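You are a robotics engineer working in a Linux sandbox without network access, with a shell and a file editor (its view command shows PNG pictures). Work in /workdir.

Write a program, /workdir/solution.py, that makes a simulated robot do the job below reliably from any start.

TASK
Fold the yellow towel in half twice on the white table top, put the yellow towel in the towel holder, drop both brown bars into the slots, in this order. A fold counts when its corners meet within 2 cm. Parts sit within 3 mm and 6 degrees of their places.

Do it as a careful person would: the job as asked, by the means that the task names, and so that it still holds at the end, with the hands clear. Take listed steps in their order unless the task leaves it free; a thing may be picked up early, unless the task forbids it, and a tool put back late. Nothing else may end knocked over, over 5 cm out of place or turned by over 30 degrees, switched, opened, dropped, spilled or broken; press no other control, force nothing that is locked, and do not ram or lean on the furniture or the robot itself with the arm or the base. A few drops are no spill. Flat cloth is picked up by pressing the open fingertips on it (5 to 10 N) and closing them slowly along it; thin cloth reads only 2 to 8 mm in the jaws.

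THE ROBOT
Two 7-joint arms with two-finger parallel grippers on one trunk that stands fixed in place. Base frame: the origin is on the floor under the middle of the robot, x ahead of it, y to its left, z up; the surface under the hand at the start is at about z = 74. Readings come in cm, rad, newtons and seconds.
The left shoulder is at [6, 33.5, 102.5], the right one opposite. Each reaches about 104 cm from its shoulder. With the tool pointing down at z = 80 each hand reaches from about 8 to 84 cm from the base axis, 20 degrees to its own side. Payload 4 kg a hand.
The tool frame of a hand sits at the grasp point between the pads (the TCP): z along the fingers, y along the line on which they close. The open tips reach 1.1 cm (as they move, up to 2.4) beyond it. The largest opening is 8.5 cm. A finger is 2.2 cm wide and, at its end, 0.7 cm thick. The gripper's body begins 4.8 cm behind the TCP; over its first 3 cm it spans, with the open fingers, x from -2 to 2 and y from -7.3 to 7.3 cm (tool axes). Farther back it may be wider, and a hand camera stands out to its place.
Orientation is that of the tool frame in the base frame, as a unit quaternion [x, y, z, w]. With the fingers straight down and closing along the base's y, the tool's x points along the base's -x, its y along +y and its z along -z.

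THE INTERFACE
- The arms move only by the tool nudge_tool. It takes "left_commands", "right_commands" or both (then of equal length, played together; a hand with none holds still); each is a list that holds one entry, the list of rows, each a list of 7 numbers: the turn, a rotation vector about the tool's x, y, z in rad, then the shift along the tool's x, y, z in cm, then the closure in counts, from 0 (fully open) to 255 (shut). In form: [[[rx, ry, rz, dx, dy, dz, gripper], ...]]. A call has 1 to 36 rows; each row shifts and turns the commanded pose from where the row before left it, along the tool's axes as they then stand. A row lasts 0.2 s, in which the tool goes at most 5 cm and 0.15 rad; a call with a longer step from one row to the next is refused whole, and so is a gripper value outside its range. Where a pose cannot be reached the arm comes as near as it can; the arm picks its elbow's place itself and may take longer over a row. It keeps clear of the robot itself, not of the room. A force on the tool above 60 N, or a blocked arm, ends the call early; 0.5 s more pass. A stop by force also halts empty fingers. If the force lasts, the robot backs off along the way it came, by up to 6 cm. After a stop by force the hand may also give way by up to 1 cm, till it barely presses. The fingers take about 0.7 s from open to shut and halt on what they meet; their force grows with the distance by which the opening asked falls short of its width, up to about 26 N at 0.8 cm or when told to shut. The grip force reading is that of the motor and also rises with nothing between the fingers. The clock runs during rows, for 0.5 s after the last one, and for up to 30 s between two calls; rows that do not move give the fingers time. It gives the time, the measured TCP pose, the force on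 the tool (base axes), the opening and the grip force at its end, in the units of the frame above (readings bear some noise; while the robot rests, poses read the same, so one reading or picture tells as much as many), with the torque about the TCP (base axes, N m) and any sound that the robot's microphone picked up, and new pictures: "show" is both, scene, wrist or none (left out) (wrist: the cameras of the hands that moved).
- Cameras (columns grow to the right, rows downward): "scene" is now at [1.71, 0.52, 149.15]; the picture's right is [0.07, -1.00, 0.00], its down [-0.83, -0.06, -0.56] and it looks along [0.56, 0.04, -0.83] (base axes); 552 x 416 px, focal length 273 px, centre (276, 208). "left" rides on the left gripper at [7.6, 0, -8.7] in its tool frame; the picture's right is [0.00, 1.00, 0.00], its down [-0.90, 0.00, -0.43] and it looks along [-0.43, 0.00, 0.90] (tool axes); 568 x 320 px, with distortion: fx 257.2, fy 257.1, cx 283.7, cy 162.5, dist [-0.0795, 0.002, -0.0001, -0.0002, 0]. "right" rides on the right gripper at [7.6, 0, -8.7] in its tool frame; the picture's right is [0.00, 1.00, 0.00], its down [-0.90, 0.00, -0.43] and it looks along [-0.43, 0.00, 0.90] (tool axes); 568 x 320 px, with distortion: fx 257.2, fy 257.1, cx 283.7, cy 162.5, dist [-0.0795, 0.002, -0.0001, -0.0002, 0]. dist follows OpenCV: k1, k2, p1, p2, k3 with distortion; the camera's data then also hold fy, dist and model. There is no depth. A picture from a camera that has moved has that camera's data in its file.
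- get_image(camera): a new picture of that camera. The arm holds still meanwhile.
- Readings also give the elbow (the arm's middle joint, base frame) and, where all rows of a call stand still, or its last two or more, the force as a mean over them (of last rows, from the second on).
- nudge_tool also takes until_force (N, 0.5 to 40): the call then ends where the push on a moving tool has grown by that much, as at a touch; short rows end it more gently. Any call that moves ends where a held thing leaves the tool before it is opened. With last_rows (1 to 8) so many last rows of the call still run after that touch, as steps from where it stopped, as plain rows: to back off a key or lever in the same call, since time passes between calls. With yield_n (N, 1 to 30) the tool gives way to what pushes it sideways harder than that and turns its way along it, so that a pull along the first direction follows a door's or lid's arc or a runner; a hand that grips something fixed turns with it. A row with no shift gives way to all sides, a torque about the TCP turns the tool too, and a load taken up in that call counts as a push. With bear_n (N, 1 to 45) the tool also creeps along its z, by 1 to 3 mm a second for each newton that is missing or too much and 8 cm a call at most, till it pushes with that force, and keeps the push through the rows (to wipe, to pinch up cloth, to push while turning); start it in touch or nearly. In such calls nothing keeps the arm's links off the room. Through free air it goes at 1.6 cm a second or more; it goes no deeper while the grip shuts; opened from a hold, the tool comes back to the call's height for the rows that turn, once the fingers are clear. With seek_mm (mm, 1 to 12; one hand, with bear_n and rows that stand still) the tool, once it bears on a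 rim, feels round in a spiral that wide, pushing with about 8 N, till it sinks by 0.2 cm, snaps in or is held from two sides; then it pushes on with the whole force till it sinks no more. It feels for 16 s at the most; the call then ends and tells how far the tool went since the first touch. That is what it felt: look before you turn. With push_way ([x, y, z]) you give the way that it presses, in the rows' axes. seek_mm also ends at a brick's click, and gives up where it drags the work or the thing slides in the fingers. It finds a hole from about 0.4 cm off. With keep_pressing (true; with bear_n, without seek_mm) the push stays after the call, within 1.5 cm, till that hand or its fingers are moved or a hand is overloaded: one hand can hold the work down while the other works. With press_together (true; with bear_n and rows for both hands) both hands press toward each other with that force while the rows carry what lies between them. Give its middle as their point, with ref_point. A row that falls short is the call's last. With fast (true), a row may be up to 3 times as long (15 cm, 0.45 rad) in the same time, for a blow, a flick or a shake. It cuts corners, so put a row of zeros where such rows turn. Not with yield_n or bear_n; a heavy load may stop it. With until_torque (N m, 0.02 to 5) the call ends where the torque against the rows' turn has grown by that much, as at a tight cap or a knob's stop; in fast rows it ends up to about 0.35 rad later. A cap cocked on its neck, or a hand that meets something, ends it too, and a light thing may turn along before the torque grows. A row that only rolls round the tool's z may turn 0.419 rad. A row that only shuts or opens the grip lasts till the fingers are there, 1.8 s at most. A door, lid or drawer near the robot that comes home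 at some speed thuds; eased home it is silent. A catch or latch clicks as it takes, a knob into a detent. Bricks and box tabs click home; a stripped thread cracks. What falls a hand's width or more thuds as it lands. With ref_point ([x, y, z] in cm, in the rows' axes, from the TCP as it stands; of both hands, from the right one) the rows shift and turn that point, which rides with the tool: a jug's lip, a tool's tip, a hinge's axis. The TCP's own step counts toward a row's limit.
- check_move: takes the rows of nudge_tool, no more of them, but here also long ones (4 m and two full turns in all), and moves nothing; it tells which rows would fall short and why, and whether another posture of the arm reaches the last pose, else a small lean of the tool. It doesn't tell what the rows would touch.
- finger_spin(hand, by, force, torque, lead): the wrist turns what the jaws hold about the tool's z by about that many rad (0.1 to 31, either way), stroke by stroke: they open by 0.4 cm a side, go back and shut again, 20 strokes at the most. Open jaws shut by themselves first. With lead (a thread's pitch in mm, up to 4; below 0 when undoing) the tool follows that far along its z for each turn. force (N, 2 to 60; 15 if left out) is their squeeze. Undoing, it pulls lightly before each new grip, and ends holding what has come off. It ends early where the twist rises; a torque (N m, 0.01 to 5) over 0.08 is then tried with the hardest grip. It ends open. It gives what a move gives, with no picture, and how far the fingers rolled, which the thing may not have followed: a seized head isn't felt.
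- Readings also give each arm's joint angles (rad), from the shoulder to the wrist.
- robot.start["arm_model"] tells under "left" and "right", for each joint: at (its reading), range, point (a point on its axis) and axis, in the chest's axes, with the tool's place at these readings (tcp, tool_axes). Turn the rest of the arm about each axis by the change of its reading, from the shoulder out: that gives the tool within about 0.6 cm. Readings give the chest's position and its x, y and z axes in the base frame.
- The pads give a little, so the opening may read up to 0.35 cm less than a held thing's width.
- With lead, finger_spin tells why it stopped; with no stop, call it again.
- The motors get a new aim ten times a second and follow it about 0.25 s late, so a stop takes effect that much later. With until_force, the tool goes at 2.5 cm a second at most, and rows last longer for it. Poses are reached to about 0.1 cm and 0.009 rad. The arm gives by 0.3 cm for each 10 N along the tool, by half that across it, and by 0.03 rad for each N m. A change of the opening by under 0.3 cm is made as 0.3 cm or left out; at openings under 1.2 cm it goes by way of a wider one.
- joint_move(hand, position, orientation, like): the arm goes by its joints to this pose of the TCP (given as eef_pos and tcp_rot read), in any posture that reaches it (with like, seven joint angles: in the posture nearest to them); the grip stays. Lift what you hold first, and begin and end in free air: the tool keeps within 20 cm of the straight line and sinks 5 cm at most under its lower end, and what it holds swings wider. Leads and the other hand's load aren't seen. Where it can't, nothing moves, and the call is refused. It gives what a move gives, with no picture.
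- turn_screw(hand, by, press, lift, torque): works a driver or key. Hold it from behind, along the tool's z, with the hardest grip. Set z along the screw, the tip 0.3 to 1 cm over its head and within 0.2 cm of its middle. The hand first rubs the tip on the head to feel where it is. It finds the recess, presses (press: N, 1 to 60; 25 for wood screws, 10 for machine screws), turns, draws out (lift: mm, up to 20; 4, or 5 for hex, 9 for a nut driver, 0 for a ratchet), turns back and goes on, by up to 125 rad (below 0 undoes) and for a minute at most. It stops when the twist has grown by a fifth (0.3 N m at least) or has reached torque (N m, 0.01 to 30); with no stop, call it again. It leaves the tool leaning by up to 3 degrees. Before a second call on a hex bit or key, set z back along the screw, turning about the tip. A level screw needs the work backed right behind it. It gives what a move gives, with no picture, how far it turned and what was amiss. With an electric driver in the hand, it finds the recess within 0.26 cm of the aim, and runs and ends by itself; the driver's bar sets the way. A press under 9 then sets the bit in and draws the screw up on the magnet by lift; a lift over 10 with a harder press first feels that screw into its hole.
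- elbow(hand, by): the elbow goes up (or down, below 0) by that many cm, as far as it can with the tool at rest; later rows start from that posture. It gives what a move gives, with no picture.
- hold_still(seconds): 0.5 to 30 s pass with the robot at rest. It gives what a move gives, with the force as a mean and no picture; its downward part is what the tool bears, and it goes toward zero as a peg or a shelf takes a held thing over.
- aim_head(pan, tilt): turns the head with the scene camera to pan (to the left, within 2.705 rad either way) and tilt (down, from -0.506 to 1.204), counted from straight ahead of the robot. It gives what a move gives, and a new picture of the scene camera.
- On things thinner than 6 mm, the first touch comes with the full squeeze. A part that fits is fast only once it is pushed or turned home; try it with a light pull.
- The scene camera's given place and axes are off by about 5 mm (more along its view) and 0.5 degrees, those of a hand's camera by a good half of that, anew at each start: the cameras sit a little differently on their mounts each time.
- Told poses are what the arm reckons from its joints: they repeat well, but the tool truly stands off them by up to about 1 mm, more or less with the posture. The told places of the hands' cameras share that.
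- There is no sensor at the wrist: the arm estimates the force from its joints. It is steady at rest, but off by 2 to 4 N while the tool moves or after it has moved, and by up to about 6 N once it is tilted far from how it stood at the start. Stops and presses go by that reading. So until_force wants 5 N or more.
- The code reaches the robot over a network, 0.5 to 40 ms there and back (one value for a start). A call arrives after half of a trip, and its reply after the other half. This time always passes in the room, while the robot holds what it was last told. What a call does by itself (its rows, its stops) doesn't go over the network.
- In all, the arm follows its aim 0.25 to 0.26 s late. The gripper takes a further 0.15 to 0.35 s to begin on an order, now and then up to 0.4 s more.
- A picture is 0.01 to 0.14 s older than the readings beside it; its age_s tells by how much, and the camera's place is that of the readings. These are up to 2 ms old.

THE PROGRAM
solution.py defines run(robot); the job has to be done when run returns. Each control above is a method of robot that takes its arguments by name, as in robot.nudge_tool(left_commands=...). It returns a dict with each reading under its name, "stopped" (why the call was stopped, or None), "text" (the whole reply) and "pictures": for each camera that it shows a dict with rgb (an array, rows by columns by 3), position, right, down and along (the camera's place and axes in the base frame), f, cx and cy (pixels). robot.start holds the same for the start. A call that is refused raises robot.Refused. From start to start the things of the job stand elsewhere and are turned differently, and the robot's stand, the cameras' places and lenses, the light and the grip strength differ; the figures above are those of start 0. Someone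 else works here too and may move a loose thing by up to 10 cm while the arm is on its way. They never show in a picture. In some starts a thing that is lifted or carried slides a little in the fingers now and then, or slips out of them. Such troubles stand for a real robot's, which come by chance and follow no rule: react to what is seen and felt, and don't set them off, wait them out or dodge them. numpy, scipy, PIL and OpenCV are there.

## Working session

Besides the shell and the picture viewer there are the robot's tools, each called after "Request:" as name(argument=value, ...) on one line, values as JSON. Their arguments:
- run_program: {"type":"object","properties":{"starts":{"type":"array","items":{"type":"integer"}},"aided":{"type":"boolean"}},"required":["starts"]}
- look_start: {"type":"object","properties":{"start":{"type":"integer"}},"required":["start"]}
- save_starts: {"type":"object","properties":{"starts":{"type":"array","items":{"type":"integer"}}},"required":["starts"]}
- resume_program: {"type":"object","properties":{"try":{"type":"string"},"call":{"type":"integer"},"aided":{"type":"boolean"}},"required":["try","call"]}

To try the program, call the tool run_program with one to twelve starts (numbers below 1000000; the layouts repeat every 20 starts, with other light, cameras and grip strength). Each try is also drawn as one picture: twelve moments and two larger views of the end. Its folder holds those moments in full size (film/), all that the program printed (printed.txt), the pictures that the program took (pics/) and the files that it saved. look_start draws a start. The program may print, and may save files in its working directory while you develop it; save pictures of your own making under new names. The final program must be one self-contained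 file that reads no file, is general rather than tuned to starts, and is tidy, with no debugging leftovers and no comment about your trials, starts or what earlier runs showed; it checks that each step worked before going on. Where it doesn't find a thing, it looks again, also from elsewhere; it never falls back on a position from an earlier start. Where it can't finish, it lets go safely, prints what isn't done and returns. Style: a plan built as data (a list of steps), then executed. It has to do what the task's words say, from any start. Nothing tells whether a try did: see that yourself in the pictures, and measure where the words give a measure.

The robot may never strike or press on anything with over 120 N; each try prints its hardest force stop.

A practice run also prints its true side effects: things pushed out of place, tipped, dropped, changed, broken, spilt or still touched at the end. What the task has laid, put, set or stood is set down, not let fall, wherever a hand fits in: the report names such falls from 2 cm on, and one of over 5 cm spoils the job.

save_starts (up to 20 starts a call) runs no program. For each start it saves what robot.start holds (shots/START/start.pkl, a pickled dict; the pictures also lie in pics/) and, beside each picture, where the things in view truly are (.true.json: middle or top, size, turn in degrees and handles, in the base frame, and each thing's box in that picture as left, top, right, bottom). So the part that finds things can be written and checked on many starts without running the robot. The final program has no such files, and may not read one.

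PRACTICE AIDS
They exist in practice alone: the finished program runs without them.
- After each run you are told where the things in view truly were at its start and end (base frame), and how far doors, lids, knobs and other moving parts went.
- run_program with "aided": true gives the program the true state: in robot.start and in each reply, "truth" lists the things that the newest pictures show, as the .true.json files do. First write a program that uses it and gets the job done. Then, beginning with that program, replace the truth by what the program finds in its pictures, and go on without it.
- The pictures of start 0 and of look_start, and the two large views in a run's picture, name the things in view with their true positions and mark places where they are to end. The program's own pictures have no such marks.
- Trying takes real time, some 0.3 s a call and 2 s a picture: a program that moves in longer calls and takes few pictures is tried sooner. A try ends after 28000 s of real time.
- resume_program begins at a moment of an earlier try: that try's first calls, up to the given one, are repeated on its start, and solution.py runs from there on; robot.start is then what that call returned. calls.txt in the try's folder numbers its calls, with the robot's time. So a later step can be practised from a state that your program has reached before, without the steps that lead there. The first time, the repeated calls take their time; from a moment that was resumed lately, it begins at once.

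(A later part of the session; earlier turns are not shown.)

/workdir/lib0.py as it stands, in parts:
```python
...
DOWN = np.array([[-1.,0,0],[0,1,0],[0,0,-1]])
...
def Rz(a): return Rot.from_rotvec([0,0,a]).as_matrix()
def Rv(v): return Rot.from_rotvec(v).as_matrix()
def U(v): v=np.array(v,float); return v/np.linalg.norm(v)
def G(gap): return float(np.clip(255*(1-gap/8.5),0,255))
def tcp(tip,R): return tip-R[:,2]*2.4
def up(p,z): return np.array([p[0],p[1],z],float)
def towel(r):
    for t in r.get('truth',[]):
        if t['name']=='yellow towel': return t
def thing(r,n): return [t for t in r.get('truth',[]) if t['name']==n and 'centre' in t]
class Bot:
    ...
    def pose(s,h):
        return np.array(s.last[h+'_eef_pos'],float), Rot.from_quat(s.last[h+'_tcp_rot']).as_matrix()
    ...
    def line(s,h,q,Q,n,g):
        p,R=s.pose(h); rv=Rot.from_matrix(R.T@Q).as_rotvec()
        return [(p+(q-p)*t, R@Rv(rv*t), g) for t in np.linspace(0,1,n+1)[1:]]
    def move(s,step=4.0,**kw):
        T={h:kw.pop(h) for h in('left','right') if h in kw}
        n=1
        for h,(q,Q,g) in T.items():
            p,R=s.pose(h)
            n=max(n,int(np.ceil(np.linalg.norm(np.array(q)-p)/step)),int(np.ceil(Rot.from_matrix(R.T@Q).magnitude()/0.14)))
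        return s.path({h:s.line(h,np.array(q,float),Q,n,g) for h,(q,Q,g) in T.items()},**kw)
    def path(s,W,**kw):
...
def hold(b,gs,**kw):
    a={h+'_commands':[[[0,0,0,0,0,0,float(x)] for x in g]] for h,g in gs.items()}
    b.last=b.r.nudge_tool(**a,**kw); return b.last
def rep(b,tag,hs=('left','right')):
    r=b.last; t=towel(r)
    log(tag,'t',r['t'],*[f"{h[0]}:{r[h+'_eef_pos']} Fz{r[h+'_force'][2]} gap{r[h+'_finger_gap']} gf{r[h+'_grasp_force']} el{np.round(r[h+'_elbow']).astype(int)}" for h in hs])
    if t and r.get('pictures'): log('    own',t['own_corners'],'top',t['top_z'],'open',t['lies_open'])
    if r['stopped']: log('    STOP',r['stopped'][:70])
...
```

```bash
cd /workdir; for d in runs/005*; do echo $d; ls $d | tr '\n' ' '; grep -v "^bear\|^look" $d/log.txt | cut -c1-200 ; done
```

```text
runs/005_start11
calls.txt film film.png log.txt pics printed.txt solution.py {'gap': 3, 'tilt': 0, 'drag': 1.1, 'gap2': 3}
closed t 14.3 l:[55.06, 17.96, 76.55] Fz7.1 gap0.28 gf9.0 el[ 36  25 131] r:[55.15, -20.84, 76.56] Fz6.7 gap0.24 gf42.5 el[ 38 -34 130]
    own [[68.6, 19.4, 74.1], [41.6, 19.3, 74.1], [41.9, -22.4, 74.1], [68.4, -22.6, 74.1]] top 76.3 open 0.92
lift t 17.1 l:[54.92, 17.98, 92.16] Fz0.0 gap0.28 gf9.0 el[ 29  27 137] r:[55.03, -20.89, 92.1] Fz-0.2 gap0.24 gf42.8 el[ 31 -35 136]
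    own [[55.6, 19.4, 76.2], [54.8, 19.2, 76.2], [55.2, -22.3, 76.3], [55.4, -22.5, 76.2]] top 91.1 open 0.08
laid t 24.0 l:[62.64, 17.88, 77.25] Fz1.4 gap0.28 gf8.7 el[ 39  25 127] r:[62.62, -20.97, 77.43] Fz0.9 gap0.24 gf42.5 el[ 41 -34 126]
    own [[49.4, 19.2, 74.1], [49.1, 19.1, 74.2], [49.5, -22.6, 74.2], [49.7, -22.7, 74.1]] top 76.4 open 0.49
up t 26.9 l:[62.58, 17.86, 83.27] Fz0.1 gap4.0 gf0.1 el[ 37  26 130] r:[62.53, -21.0, 83.46] Fz-0.6 gap4.04 gf0.0 el[ 38 -34 129]
    own [[49.4, 19.2, 74.1], [49.1, 19.0, 74.2], [49.5, -22.6, 74.2], [49.7, -22.7, 74.1]] top 75.2 open 0.5
    own [[49.4, 19.2, 74.1], [49.1, 19.0, 74.2], [49.5, -22.6, 74.2], [49.7, -22.7, 74.1]] top 75.2 open 0.5
closed t 40.8 l:[56.53, -1.84, 76.58] Fz6.1 gap0.2 gf29.1 el[ 39  18 124]
    own [[49.7, 18.2, 74.1], [49.2, 17.5, 74.2], [49.4, -21.0, 74.3], [49.9, -21.8, 74.1]] top 77.1 open 0.47
lift2 t 44.5 l:[56.34, -1.83, 98.45] Fz0.6 gap0.2 gf28.9 el[ 34  20 131] r:[45.01, -29.96, 98.01] Fz-0.3 gap8.52 gf0.1 el[ 20 -46 140]
    own [[54.7, 5.3, 74.1], [50.9, -1.0, 76.2], [49.7, -3.2, 76.7], [53.4, -8.2, 74.1]] top 97.4 open 0.11
turn2 t 48.2 l:[49.46, -1.84, 98.92] Fz0.8 gap0.2 gf29.3 el[ 27  19 136] r:[45.01, -29.96, 98.01] Fz-0.5 gap8.52 gf0.1 el[ 20 -46 140]
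    own [[52.1, 6.2, 74.1], [47.4, -7.6, 76.7], [48.9, -7.5, 76.9], [52.9, -7.6, 74.1]] top 97.8 open 0.11
     left hand out of reach, approached as far as the arm can: row 19 (row 19: joint 4 at its end (1 is at the shoulder); short by 1.6 cm and 0.0 rad)
laid t 53.1 l:[70.43, -1.81, 80.0] Fz1.8 gap0.2 gf29.7 el[ 43  14 108]
    own [[52.1, 6.6, 74.1], [52.1, -9.2, 74.1], [52.8, -7.4, 74.8], [55.1, -8.4, 74.1]] top 79.7 open 0.23
     left hand out of reach, approached as far as the arm can: row 3 (row 3: joint 4 at its end (1 is at the shoulder); short by 0.8 cm and 0.0 rad)
up t 57.2 l:[70.17, -1.71, 83.65] Fz1.1 gap4.0 gf0.0 el[ 43  14 110]
    own [[52.1, 6.6, 74.1], [51.9, -9.2, 74.1], [52.7, -7.4, 74.6], [55.0, -8.4, 74.1]] top 79.5 open 0.23
    own [[52.1, 6.6, 74.1], [51.9, -9.2, 74.1], [52.7, -7.4, 74.6], [55.0, -8.4, 74.1]] top 79.5 open 0.23
runs/005_start12
calls.txt film film.png log.txt pics printed.txt solution.py {'gap': 5, 'tilt': 20, 'drag': 1.1, 'gap2': 7}
closed t 16.4 l:[55.21, 23.0, 76.5] Fz7.0 gap0.29 gf6.4 el[ 36  30 132] r:[55.0, -15.89, 76.56] Fz6.8 gap0.29 gf9.1 el[ 38 -29 130]
    own [[67.6, 24.3, 74.1], [42.7, 24.5, 74.1], [42.7, -17.4, 74.1], [67.4, -17.6, 74.1]] top 76.8 open 0.86
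lift t 19.9 l:[54.81, 23.14, 91.92] Fz0.8 gap0.29 gf6.2 el[ 29  32 138] r:[54.93, -16.11, 92.04] Fz-0.7 gap0.29 gf9.3 el[ 31 -31 136]
    own [[56.9, 24.2, 76.3], [55.1, 24.3, 76.1], [55.9, -17.2, 76.4], [56.1, -17.3, 76.3]] top 91.0 open 0.13
laid t 26.9 l:[63.43, 22.97, 77.26] Fz1.4 gap0.29 gf7.0 el[ 45  30 117] r:[63.38, -16.02, 77.25] Fz2.0 gap0.29 gf9.1 el[ 46 -27 115]
    own [[49.8, 24.5, 74.1], [49.3, 24.3, 74.1], [49.4, -17.4, 74.3], [49.5, -17.4, 74.1]] top 76.3 open 0.49
up t 29.8 l:[63.46, 23.01, 83.26] Fz-1.2 gap3.96 gf0.0 el[ 44  30 120] r:[63.45, -16.02, 83.32] Fz-0.7 gap3.96 gf0.0 el[ 45 -27 117]
    own [[49.7, 24.5, 74.1], [49.2, 24.3, 74.1], [49.4, -17.4, 74.3], [49.5, -17.4, 74.1]] top 75.4 open 0.5
    own [[49.7, 24.5, 74.1], [49.2, 24.3, 74.1], [49.4, -17.4, 74.3], [49.5, -17.4, 74.1]] top 75.4 open 0.5
closed t 48.8 l:[56.62, 3.14, 76.53] Fz7.2 gap0.36 gf8.8 el[ 40  23 125]
    own [[50.0, 21.7, 74.1], [49.3, 21.1, 74.1], [49.6, -14.9, 74.3], [49.7, -14.9, 74.1]] top 77.7 open 0.43
lift2 t 52.4 l:[56.37, 3.57, 98.51] Fz-1.7 gap0.36 gf8.4 el[ 34  25 133] r:[45.07, -29.99, 98.07] Fz0.9 gap8.53 gf0.0 el[ 19 -42 141]
    own [[50.6, 5.2, 76.9], [50.3, 6.1, 78.0], [48.8, 2.8, 78.2], [49.3, 3.4, 77.8]] top 99.0 open 0.06
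turn2 t 55.4 l:[49.54, 3.54, 99.01] Fz-0.7 gap0.36 gf8.5 el[ 27  23 138] r:[45.07, -29.99, 98.06] Fz0.3 gap8.53 gf0.2 el[ 19 -42 141]
    own [[48.5, -2.1, 77.0], [47.5, -2.4, 78.3], [50.4, -3.8, 78.7], [50.1, -3.2, 78.2]] top 99.4 open 0.06
     left hand out of reach, approached as far as the arm can: row 14 (row 14: joint 4 at its end (1 is at the shoulder); short by 1.7 cm and 0.017 rad)
laid t 58.9 l:[65.28, 3.63, 85.0] Fz-0.2 gap0.36 gf8.9 el[ 44  17 110]
    own [[54.3, -3.0, 74.1], [51.7, -3.2, 74.1], [55.7, -3.9, 74.1], [55.1, -3.3, 74.2]] top 85.4 open 0.18
     left hand out of reach, approached as far as the arm can: row 2 (row 2: joint 4 at its end (1 is at the shoulder); short by 0.8 cm and 0.0 rad)
up t 63.6 l:[65.08, 3.77, 87.29] Fz-0.9 gap4.03 gf0.0 el[ 44  17 111]
    own [[54.3, -3.0, 74.1], [51.9, -3.2, 74.1], [55.7, -3.9, 74.1], [55.0, -3.3, 74.2]] top 80.4 open 0.22
    own [[54.3, -3.0, 74.1], [51.9, -3.2, 74.1], [55.7, -3.9, 74.1], [55.0, -3.3, 74.2]] top 80.4 open 0.22
runs/005_start5
calls.txt film film.png log.txt pics printed.txt solution.py {'gap': 4, 'tilt': 20, 'drag': 1.3, 'gap2': 5.5}
closed t 14.8 l:[50.14, 22.94, 76.52] Fz7.2 gap0.29 gf13.4 el[ 35  32 133] r:[50.02, -15.8, 76.51] Fz7.2 gap0.29 gf11.2 el[ 33 -22 133]
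    own [[63.4, 24.4, 74.1], [36.9, 24.4, 74.1], [37.1, -17.4, 74.1], [63.1, -17.5, 74.1]] top 76.5 open 0.91
lift t 17.5 l:[49.97, 23.02, 92.17] Fz0.2 gap0.29 gf13.2 el[ 26  34 140] r:[49.83, -15.98, 92.06] Fz-1.3 gap0.29 gf11.0 el[ 25 -26 139]
    own [[50.6, 24.4, 76.3], [50.3, 24.2, 76.3], [50.2, -17.2, 76.3], [50.4, -17.4, 76.2]] top 91.2 open 0.06
laid t 24.4 l:[61.57, 23.0, 77.32] Fz-0.1 gap0.25 gf13.3 el[ 45  32 119] r:[61.44, -15.92, 77.28] Fz0.3 gap0.29 gf10.6 el[ 44 -24 118]
    own [[47.6, 24.4, 74.1], [47.4, 24.3, 74.2], [47.4, -17.2, 74.2], [47.5, -17.4, 74.1]] top 76.4 open 0.49
up t 27.8 l:[61.55, 23.04, 83.33] Fz-1.1 gap4.05 gf0.1 el[ 44  32 122] r:[61.4, -15.86, 83.26] Fz-2.2 gap4.08 gf0.1 el[ 43 -24 121]
    own [[47.6, 24.4, 74.1], [47.3, 24.3, 74.2], [47.3, -17.2, 74.2], [47.5, -17.4, 74.1]] top 75.2 open 0.51
    own [[47.6, 24.4, 74.1], [47.3, 24.3, 74.2], [47.3, -17.2, 74.2], [47.5, -17.4, 74.1]] top 75.2 open 0.51
closed t 48.4 l:[54.55, 3.36, 76.56] Fz6.4 gap0.36 gf11.0 el[ 41  25 125]
    own [[48.0, 22.1, 74.1], [47.6, 21.4, 74.2], [47.7, -15.5, 74.2], [47.8, -15.6, 74.1]] top 77.1 open 0.44
lift2 t 52.0 l:[54.35, 3.56, 98.65] Fz-0.6 gap0.36 gf10.1 el[ 34  28 133] r:[45.1, -29.98, 98.0] Fz-2.2 gap8.51 gf0.0 el[ 18 -36 143]
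    own [[46.1, 6.7, 78.4], [45.8, 7.1, 79.6], [44.9, 3.1, 80.8], [49.6, 4.5, 76.2]] top 97.9 open 0.09
turn2 t 54.9 l:[47.45, 3.5, 98.97] Fz-0.1 gap0.36 gf9.7 el[ 27  25 138] r:[45.1, -29.97, 98.0] Fz-2.1 gap8.51 gf0.0 el[ 18 -36 143]
    own [[45.3, -4.2, 78.2], [44.6, -4.5, 79.5], [47.6, -5.3, 80.6], [47.7, -0.6, 76.3]] top 98.3 open 0.09
     left hand out of reach, approached as far as the arm can: row 13 (row 13: joint 4 at its end (1 is at the shoulder); short by 0.8 cm and 0.017 rad)
laid t 58.3 l:[65.33, 3.61, 85.56] Fz-0.7 gap0.36 gf10.5 el[ 44  17 111]
    own [[52.0, -4.6, 74.1], [51.9, -4.5, 74.2], [56.9, -4.8, 74.1], [51.9, -0.4, 74.1]] top 84.9 open 0.2
     left hand out of reach, approached as far as the arm can: row 2 (row 2: joint 4 at its end (1 is at the shoulder); short by 0.8 cm and 0.0 rad)
up t 62.8 l:[65.14, 3.79, 87.76] Fz-1.3 gap4.05 gf0.1 el[ 44  17 112]
    own [[52.1, -4.6, 74.1], [52.0, -4.6, 74.3], [57.1, -5.0, 74.6], [52.0, -0.3, 74.1]] top 77.3 open 0.26
    own [[52.1, -4.6, 74.1], [52.0, -4.6, 74.3], [57.1, -5.0, 74.6], [52.0, -0.3, 74.1]] top 77.3 open 0.26
runs/005_start6
calls.txt film film.png log.txt pics printed.txt solution.py {'gap': 4, 'tilt': 0, 'drag': 1.3, 'gap2': 4}
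closed t 14.6 l:[50.12, 17.89, 76.57] Fz5.8 gap0.28 gf11.9 el[ 34  26 133] r:[50.08, -20.82, 76.54] Fz7.9 gap0.28 gf9.0 el[ 35 -33 133]
    own [[63.4, 19.4, 74.1], [36.9, 19.4, 74.1], [37.0, -22.4, 74.1], [63.1, -22.6, 74.1]] top 76.4 open 0.91
lift t 17.4 l:[49.96, 18.08, 92.21] Fz-0.3 gap0.25 gf12.2 el[ 26  30 139] r:[49.93, -20.96, 92.14] Fz-1.3 gap0.28 gf9.6 el[ 27 -35 139]
    own [[50.5, 19.4, 76.2], [50.3, 19.1, 76.2], [50.1, -22.2, 76.4], [50.3, -22.4, 76.3]] top 91.2 open 0.06
laid t 24.3 l:[60.57, 17.92, 77.44] Fz0.5 gap0.25 gf11.9 el[ 38  27 129] r:[60.84, -21.01, 77.38] Fz0.5 gap0.28 gf9.0 el[ 40 -34 128]
    own [[47.5, 19.2, 74.1], [47.1, 19.1, 74.2], [47.5, -22.4, 74.2], [47.8, -22.6, 74.1]] top 76.4 open 0.48
up t 27.8 l:[60.55, 17.92, 83.54] Fz0.3 gap4.08 gf0.1 el[ 36  28 132] r:[60.9, -21.04, 83.5] Fz-2.9 gap3.95 gf0.0 el[ 37 -34 131]
    own [[47.5, 19.2, 74.1], [47.1, 19.1, 74.2], [47.5, -22.4, 74.2], [47.8, -22.6, 74.1]] top 75.3 open 0.52
    own [[47.5, 19.2, 74.1], [47.1, 19.1, 74.2], [47.5, -22.4, 74.2], [47.8, -22.6, 74.1]] top 75.3 open 0.52
closed t 44.9 l:[54.59, -1.77, 76.62] Fz6.9 gap0.35 gf5.7 el[ 39  20 125]
    own [[48.2, 17.6, 74.1], [47.8, 17.5, 74.2], [47.8, -20.9, 74.2], [48.1, -21.0, 74.1]] top 78.3 open 0.46
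lift2 t 48.5 l:[54.44, -1.62, 98.48] Fz-0.8 gap0.35 gf6.4 el[ 34  22 132] r:[45.03, -29.94, 97.99] Fz-1.0 gap8.53 gf0.1 el[ 20 -45 140]
    own [[49.5, 0.3, 76.1], [49.5, 0.5, 76.4], [49.0, -2.0, 76.8], [50.1, -0.7, 76.1]] top 98.3 open 0.08
turn2 t 51.4 l:[47.47, -1.64, 99.09] Fz-0.9 gap0.33 gf5.1 el[ 27  21 137] r:[45.03, -29.94, 97.99] Fz-0.6 gap8.53 gf0.0 el[ 20 -45 140]
    own [[47.0, -5.4, 75.6], [47.1, -6.5, 76.6], [48.2, -7.3, 77.4], [47.2, -5.8, 76.6]] top 98.7 open 0.06
     left hand out of reach, approached as far as the arm can: row 17 (row 17: joint 4 at its end (1 is at the shoulder); short by 1.0 cm and 0.0 rad)
laid t 55.8 l:[70.21, -1.73, 81.44] Fz-1.0 gap0.33 gf4.8 el[ 43  14 109]
    own [[50.8, -5.8, 74.1], [51.6, -7.0, 74.1], [55.3, -7.6, 74.1], [53.4, -6.1, 74.1]] top 81.7 open 0.25
     left hand out of reach, approached as far as the arm can: row 3 (row 3: joint 4 at its end (1 is at the shoulder); short by 1.5 cm and 0.0 rad)
up t 59.2 l:[70.0, -1.61, 84.42] Fz-0.2 gap4.05 gf0.0 el[ 43  14 111]
    own [[50.8, -5.8, 74.1], [51.6, -7.0, 74.1], [55.3, -7.6, 74.1], [53.4, -6.1, 74.1]] top 76.7 open 0.27
    own [[50.8, -5.8, 74.1], [51.6, -7.0, 74.1], [55.3, -7.6, 74.1], [53.4, -6.1, 74.1]] top 76.7 open 0.27
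```

```bash
cd /workdir; cat > camlib.py <<'EOF'
import numpy as np, cv2, json
def load(p):
    c=json.load(open(p+'.json')); c['rgb']=cv2.imread(p+'.png')[:,:,::-1].copy()
    for k in('position','right','down','along'): c[k]=np.array(c[k],float)
    return c
def project(c,P):
    P=np.asarray(P,float); d=P-c['position']
    z=d@c['along']; x=d@c['right']/z; y=d@c['down']/z
    if 'dist' in c:
        k1,k2,p1,p2,k3=c['dist']; r2=x*x+y*y; s=1+k1*r2+k2*r2**2+k3*r2**3
        x,y=x*s+2*p1*x*y+p2*(r2+2*x*x), y*s+p1*(r2+2*y*y)+2*p2*x*y
    return np.stack([c['f']*x+c['cx'],c.get('fy',c['f'])*y+c['cy']],-1)
def ray(c,uv):
    uv=np.asarray(uv,float).reshape(-1,1,2)
    K=np.array([[c['f'],0,c['cx']],[0,c.get('fy',c['f']),c['cy']],[0,0,1]])
    n=cv2.undistortPointsIter(uv,K,np.array(c.get('dist',np.zeros(5)),float),None,None,(3,30,1e-9)).reshape(-1,2)
    return n[:,:1]*c['right']+n[:,1:]*c['down']+c['along']
def back(c,uv,val,ax=2):
    r=ray(c,uv); return c['position']+r*((val-c['position'][ax])/r[:,ax])[:,None]
def rectify(c,o,u,v,nu,nv,res):
    a,b=np.meshgrid(np.arange(nu)*res,np.arange(nv)*res)
    P=np.array(o)+a[...,None]*np.array(u)+b[...,None]*np.array(v)
    m=project(c,P).astype(np.float32)
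    return cv2.remap(c['rgb'],m[...,0],m[...,1],cv2.INTER_CUBIC)
EOF
python3 - <<'EOF'
from camlib import *
P='runs/002_start0/pics/'
def grid(im,x0,z0,res,sx,sz):
    im=im.copy()
    for i in range(0,im.shape[1],int(round(1/res))):
        cv2.line(im,(i,0),(i,6),(255,0,0),1); 
        if (i*res)%2==0: cv2.putText(im,'%g'%(x0+sx*i*res),(i-8,18),0,0.35,(255,0,0),1)
    for j in range(0,im.shape[0],int(round(1/res))):
        cv2.line(im,(0,j),(6,j),(255,0,0),1); cv2.putText(im,'%g'%(z0+sz*j*res),(8,j+4),0,0.35,(255,0,0),1)
    return im
res=0.025
a=grid(rectify(load(P+'002_left'),[43,35.5-10.6,82],[1,0,0],[0,0,-1],1280,360,res),-16,82,res,1,-1)
b=grid(rectify(load(P+'005_left'),[43,35.5+10.6,82],[1,0,0],[0,0,-1],1280,360,res),-16,82,res,1,-1)
c=grid(rectify(load(P+'003_right'),[43,-27.9+3,76],[1,0,0],[0,-1,0],1280,240,res),43,3,res,1,-1)
cv2.imwrite('v/a.png',np.vstack([a,b,c])[:,:,::-1])
EOF
```

```text
(no output)
```

View /workdir/v/a.png

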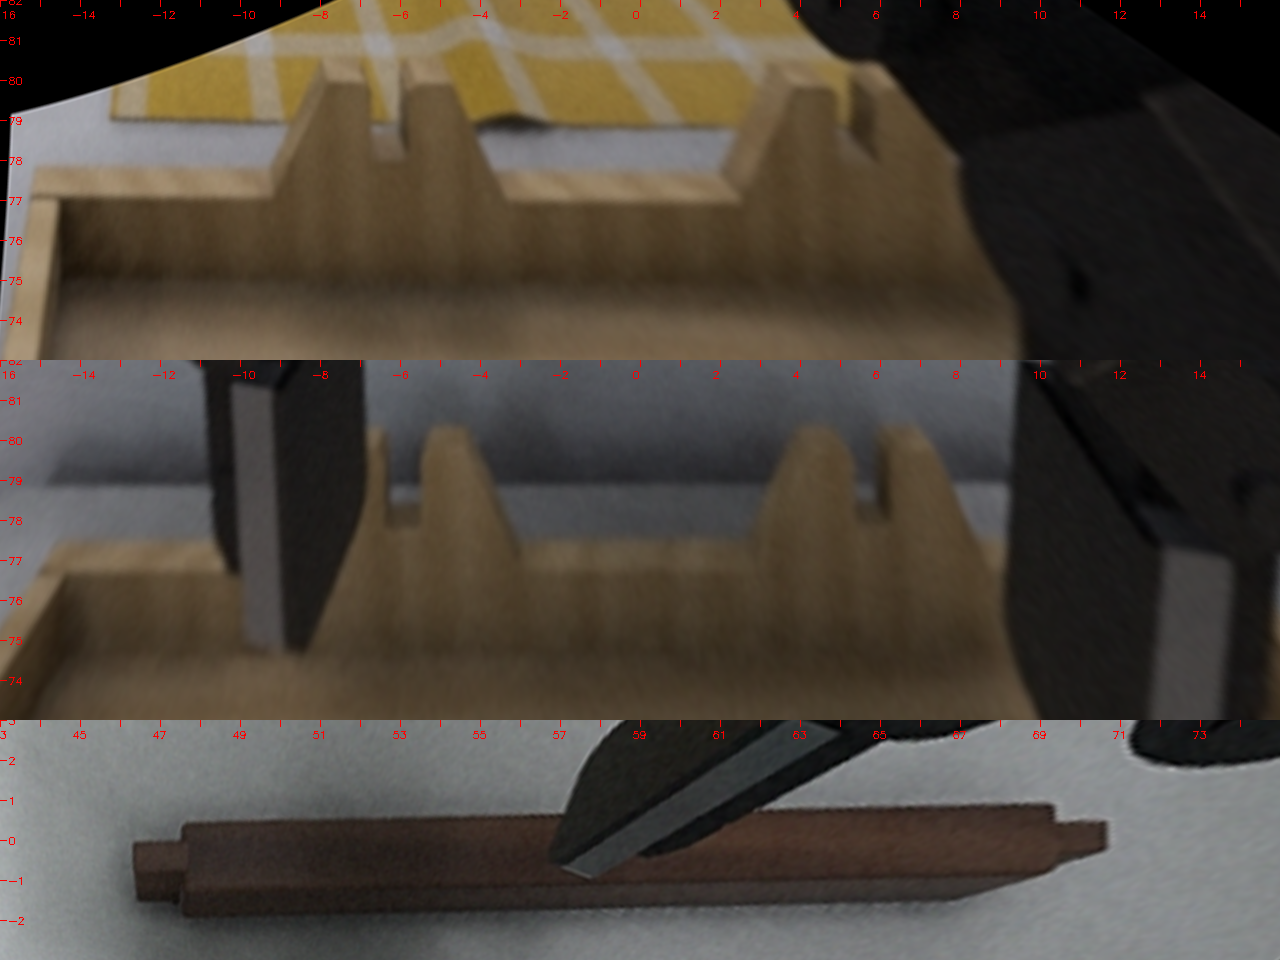

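```bash
cd /workdir; python3 - <<'EOF'
from camlib import *
out=[]
for s,yh,xh in((10,25.5,49),(7,25.5,54),(0,35.5,59)):
    c=load(f'shots/{s}/pics/000_scene')
    im=rectify(c,[130,yh+50,0],[0,-1,0],[-1,0,0],400,500,0.2)
    for k in range(0,80,10):
        cv2.line(im,(k*5,0),(k*5,10),(255,0,0),1); cv2.putText(im,str(50-k),(k*5-6,22),0,0.4,(255,0,0),1)
    for k in range(0,100,10): cv2.putText(im,str(int(130-k-xh)),(2,k*5+4),0,0.4,(0,0,255),1)
    for j in range(0,500,12): cv2.line(im,(170,j),(170,j+3),(0,255,0),1)
    out.append(im)
cv2.imwrite('v/a.png',np.hstack(out)[:,:,::-1])
EOF
```

```text
(no output)
```

View /workdir/v/a.png

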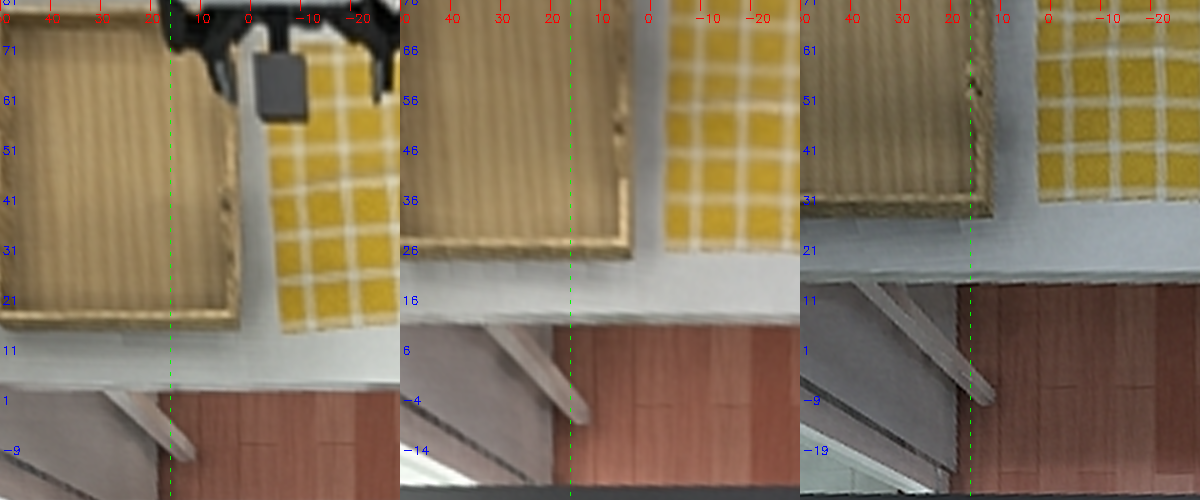

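```bash
cd /workdir; cat >> lib0.py <<'EOF'
SH={'left':np.array([6,33.5,102.5]),'right':np.array([6,-33.5,102.5])}
def lean(h,tip,R,axis=None,lim=71.0):
    w=tip-33.35*R[:,2]-SH[h]
    if np.linalg.norm(w)<=lim: return R
    ax=U(np.cross(R[:,2],w))
    if axis is not None: ax=axis*np.sign(axis@ax)
    for a in np.radians(np.arange(0,60,0.25)):
        Q=Rv(ax*a)@R
        if np.linalg.norm(tip-33.35*Q[:,2]-SH[h])<=lim: break
    return Q
def tipof(b,h):
    p,R=b.pose(h); return p+2.4*R[:,2]
def D(a): return np.array([np.cos(a),np.sin(a),0])
def pinch(b,T,gap,force=7):
    b.move(**{h:(tcp(up(p,79),R),R,G(gap)) for h,(p,R) in T.items()})
    b.move(**{h:(tcp(up(p,74.6),R),R,G(gap)) for h,(p,R) in T.items()},step=2)
    hold(b,{h:[G(gap)]*10 for h in T},bear_n=force)
    hold(b,{h:list(np.linspace(G(gap),G(1.0),7)[1:])+[255]*2 for h in T},bear_n=force,show='both'); rep(b,'closed',T)
EOF
cat lib0.py > solution.py; cat >> solution.py <<'EOF'
def pair(c,ang,half,z,yaws,tilt=0,d=None):
    out={}
    for h,s in(('left',1),('right',-1)):
        tip=up(c+s*half*D(ang),z); R=Rz(ang+yaws[h])@DOWN
        if tilt: R=Rv(np.cross(Z,d)*tilt)@R
        R=lean(h,tip,R); out[h]=(tcp(tip,R),R,255)
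    return out
def go(b,P,**kw):
    W={h:[] for h in P[0]}
    cur={h:b.pose(h) for h in W}
    for p in P:
        n=1
        for h in W: n=max(n,int(np.ceil(np.linalg.norm(p[h][0]-cur[h][0])/3)),int(np.ceil(Rot.from_matrix(cur[h][1].T@p[h][1]).magnitude()/0.12)))
        for h in W:
            rv=Rot.from_matrix(cur[h][1].T@p[h][1]).as_rotvec()
            for t in np.linspace(0,1,n+1)[1:]: W[h].append((cur[h][0]+(p[h][0]-cur[h][0])*t,cur[h][1]@Rv(rv*t),p[h][2]))
            cur[h]=p[h][:2]
    b.path(W,**kw)
def carry(b,c,ang,half,yaws,L,c1,ang1,d,floor,zc,tag):
    lin=lambda n:np.linspace(0,1,n+1)[1:]
    go(b,[pair(c,ang,half,74.2+(zc-74.2)*t,yaws) for t in lin(14)],show='both'); rep(b,tag+'lift')
    s=c1-d*(L/2+1.5)
    go(b,[pair(c+(s-c)*(1-np.cos(np.pi*t))/2,ang+(ang1-ang)*(1-np.cos(np.pi*t))/2,half,zc,yaws) for t in lin(24)]+
         [pair(s,ang1,half,zc+(floor+L-zc)*t,yaws) for t in lin(5)],show='both'); rep(b,tag+'over')
    e=c1+d*(L/2-1.2)
    go(b,[pair(s+(e-s)*t,ang1,half,floor+L+(1.2-L)*t,yaws,np.radians(15)*t,d) for t in lin(20)],show='both'); rep(b,tag+'laid')
    hold(b,{h:[G(2),G(3.5)] for h in yaws})
    b.move(**{h:(b.pose(h)[0]+Z*9,b.pose(h)[1],G(3.5)) for h in yaws},step=1.5,show='both'); rep(b,tag+'up')
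def grab(b,c,ang,half,yaws,gap):
    T={}
    for h,s in(('left',1),('right',-1)):
        tip=up(c+s*half*D(ang),74.2); R=Rz(ang+yaws[h])@DOWN
        T[h]=(tip,lean(h,tip,R,R[:,1]))
    b.move(**{h:(tcp(up(p,86),R),R,G(gap)) for h,(p,R) in T.items()},show='both')
    pinch(b,T,gap)
def run(robot):
    b=Bot(robot)
    t=towel(robot.start); H=np.array(thing(robot.start,'towel holder')[0]['centre'])
    c=np.array(t['own_corners']); m=c.mean(0); u=c[0]-c[1]+c[3]-c[2]; ang=np.arctan2(u[1],u[0])
    Y1={'left':0,'right':-np.pi}; Y2={'left':0,'right':0}
    b.move(right=(up(m+[-13,-15,0],95),Rz(-np.pi/2)@DOWN,0),left=(up(m+[8,15,0],95),DOWN,0))
    grab(b,m,ang,13.35,Y1,4)
    W=up(H+[0,-33,0],74)
    carry(b,m,ang,13.35,Y1,20.8,W,np.pi/2,D(0),74,97,'F1 ')
    b.move(right=(up(W+[-5,-18,0],95),Rz(-np.pi/4)@DOWN,0),left=(up(W+[8,12,0],95),Rz(np.pi/4)@DOWN,0),show='both'); rep(b,'look')
    c=np.array(towel(b.last)['own_corners']); a=(c[0]+c[3])/2; e=(c[1]+c[2])/2
    v=a-e; ang=np.arctan2(v[1],v[0])-np.pi/2; m=(a+e)/2+D(ang)*10.2
    grab(b,m,ang,9.0,Y2,5)
    carry(b,m,ang,9.0,Y2,14.7,W,0,D(-np.pi/2),74,91,'F2 ')
    c=np.array(towel(b.last)['own_corners']); m=up(W,74); m[1]=c[:,1].mean()-14.3+1.6
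    grab(b,m,0,9.0,Y2,4.5)
    carry(b,m,0,9.0,Y2,14.7-1.2,up(H,74)+[0,0.6,0],0,D(-np.pi/2),74.8,97,'T ')
    b.move(right=([45,-20,98],DOWN,0),left=(up(H+[5,0,0],100),DOWN,0),show='both'); rep(b,'end')
EOF
```

```text
(no output)
```

Request:
run_program(starts=[0,10], aided=true)

```text
start 0: the program ran to its end; ended at 100 s after 33 calls; force stops 0; side effects: none; picture: runs/006_start0/film.png
truly, at the start (base frame, cm): yellow towel middle [60.0, -1.5, 74.1], its own corners [[74.6, 19.3, 74.1], [45.4, 19.3, 74.1], [45.4, -22.1, 74.1], [74.7, -22.4, 74.1]], 99% lying open; white table top top [73.5, -21.5, 74.0], turned 90.0 degrees; towel holder top [59.0, 35.5, 74.8], turned 90.0 degrees; holder bar middle [58.5, -27.9, 75.0], turned -179.0 degrees; holder bar middle [60.3, -37.7, 75.0], turned 179.0 degrees; towel holder middle [59.0, 35.5, 77.0], turned -90.0 degrees; teal mailer left inner wall middle [53.5, -43.8, 74.1], turned to 0.0 degrees (shut 90.0, open 0.0); teal mailer left wall top middle [53.5, -46.7, 74.1], turned to 0.0 degrees (shut 90.0, open 0.0); teal mailer left outer wall middle [53.5, -49.7, 74.1], turned to -0.0 degrees (shut 90.0, open 0.0); teal mailer left front ear middle [45.6, -50.4, 74.1], turned to -0.0 degrees (shut 90.0, open 0.0); teal mailer left back ear middle [61.4, -50.4, 74.1], turned to 0.0 degrees (shut 90.0, open 0.0); teal mailer left lid wing middle [69.6, -51.6, 74.1], turned to 0.0 degrees (shut 90.0, open 0.0)
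truly, at the end (base frame, cm): yellow towel middle [63.4, 41.2, 77.4], its own corners [[56.2, 44.7, 74.9], [55.0, 40.1, 74.9], [64.9, 40.1, 74.9], [63.8, 41.3, 75.1]], 16% lying open; white table top top [73.5, -21.5, 74.0], turned 90.0 degrees; towel holder top [59.0, 35.5, 74.8], turned 90.0 degrees; holder bar middle [58.5, -27.9, 75.0], turned -179.0 degrees; holder bar middle [60.3, -37.7, 75.0], turned 179.0 degrees; towel holder middle [59.0, 35.5, 77.0], turned -90.0 degrees; teal mailer left inner wall middle [53.5, -43.8, 74.1], turned to 0.0 degrees (shut 90.0, open 0.0); teal mailer left wall top middle [53.5, -46.7, 74.1], turned to 0.0 degrees (shut 90.0, open 0.0); teal mailer left front ear middle [45.6, -50.4, 74.1], turned to -0.0 degrees (shut 90.0, open 0.0); teal mailer left outer wall middle [53.5, -49.7, 74.1], turned to -0.0 degrees (shut 90.0, open 0.0); teal mailer left back ear middle [61.4, -50.4, 74.1], turned to 0.0 degrees (shut 90.0, open 0.0)
truly, parts that move: teal mailer left inner wall turns from 90 (shut) to 0 (open) degrees: 0 at the start, 0 to 0 on the way, 0 at the end; teal mailer left wall top turns from 90 (shut) to 0 (open) degrees: 0 at the start, 0 to 0 on the way, 0 at the end; teal mailer left outer wall turns from 90 (shut) to 0 (open) degrees: -0 at the start, -0 to -0 on the way, -0 at the end; teal mailer left front ear turns from 90 (shut) to 0 (open) degrees: -0 at the start, -0 to -0 on the way, -0 at the end; teal mailer left back ear turns from 90 (shut) to 0 (open) degrees: 0 at the start, 0 to 0 on the way, 0 at the end; teal mailer left lid wing turns from 90 (shut) to 0 (open) degrees: 0 at the start, 0 to 0 on the way, 0 at the end

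start 10: the program ran to its end; ended at 94 s after 33 calls; force stops 0; side effects: none; picture: runs/006_start10/film.png
truly, at the start (base frame, cm): yellow towel middle [49.3, -10.2, 74.1], its own corners [[62.6, 11.5, 74.1], [33.4, 9.6, 74.1], [36.0, -31.7, 74.1], [65.3, -30.1, 74.1]], 100% lying open; white table top top [63.5, -31.5, 74.0], turned 90.0 degrees; towel holder top [49.0, 25.5, 74.8], turned 90.0 degrees; holder bar middle [46.4, -37.8, 75.0], turned -172.0 degrees; holder bar middle [46.1, -45.5, 75.0], turned -175.0 degrees; towel holder middle [49.0, 25.5, 77.0], turned -90.0 degrees; teal mailer left inner wall middle [43.5, -53.8, 74.1], turned to 0.0 degrees (shut 90.0, open 0.0); teal mailer left wall top middle [43.5, -56.7, 74.1], turned to 0.0 degrees (shut 90.0, open 0.0); teal mailer left back ear middle [51.4, -60.4, 74.1], turned to 0.0 degrees (shut 90.0, open 0.0); teal mailer left outer wall middle [43.5, -59.7, 74.1], turned to -0.0 degrees (shut 90.0, open 0.0); teal mailer left lid wing middle [59.6, -61.6, 74.1], turned to 0.0 degrees (shut 90.0, open 0.0); teal mailer left front ear middle [35.6, -60.4, 74.1], turned to -0.0 degrees (shut 90.0, open 0.0)
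truly, at the end (base frame, cm): yellow towel middle [46.9, 22.8, 76.5], its own corners [[36.1, 22.6, 75.1], [36.8, 21.5, 74.9], [36.9, 23.6, 74.9], [37.0, 24.2, 75.0]], 19% lying open; white table top top [63.5, -31.5, 74.0], turned 90.0 degrees; towel holder top [49.0, 25.5, 74.8], turned 90.0 degrees; holder bar middle [46.4, -37.8, 75.0], turned -172.0 degrees; holder bar middle [46.1, -45.5, 75.0], turned -175.0 degrees; towel holder middle [49.0, 25.5, 77.0], turned -90.0 degrees
truly, parts that move: teal mailer left inner wall turns from 90 (shut) to 0 (open) degrees: 0 at the start, 0 to 0 on the way, 0 at the end; teal mailer left wall top turns from 90 (shut) to 0 (open) degrees: 0 at the start, 0 to 0 on the way, 0 at the end; teal mailer left back ear turns from 90 (shut) to 0 (open) degrees: 0 at the start, 0 to 0 on the way, 0 at the end; teal mailer left outer wall turns from 90 (shut) to 0 (open) degrees: -0 at the start, -0 to -0 on the way, -0 at the end; teal mailer left lid wing turns from 90 (shut) to 0 (open) degrees: 0 at the start, 0 to 0 on the way, 0 at the end; teal mailer left front ear turns from 90 (shut) to 0 (open) degrees: -0 at the start, -0 to -0 on the way, -0 at the end
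```

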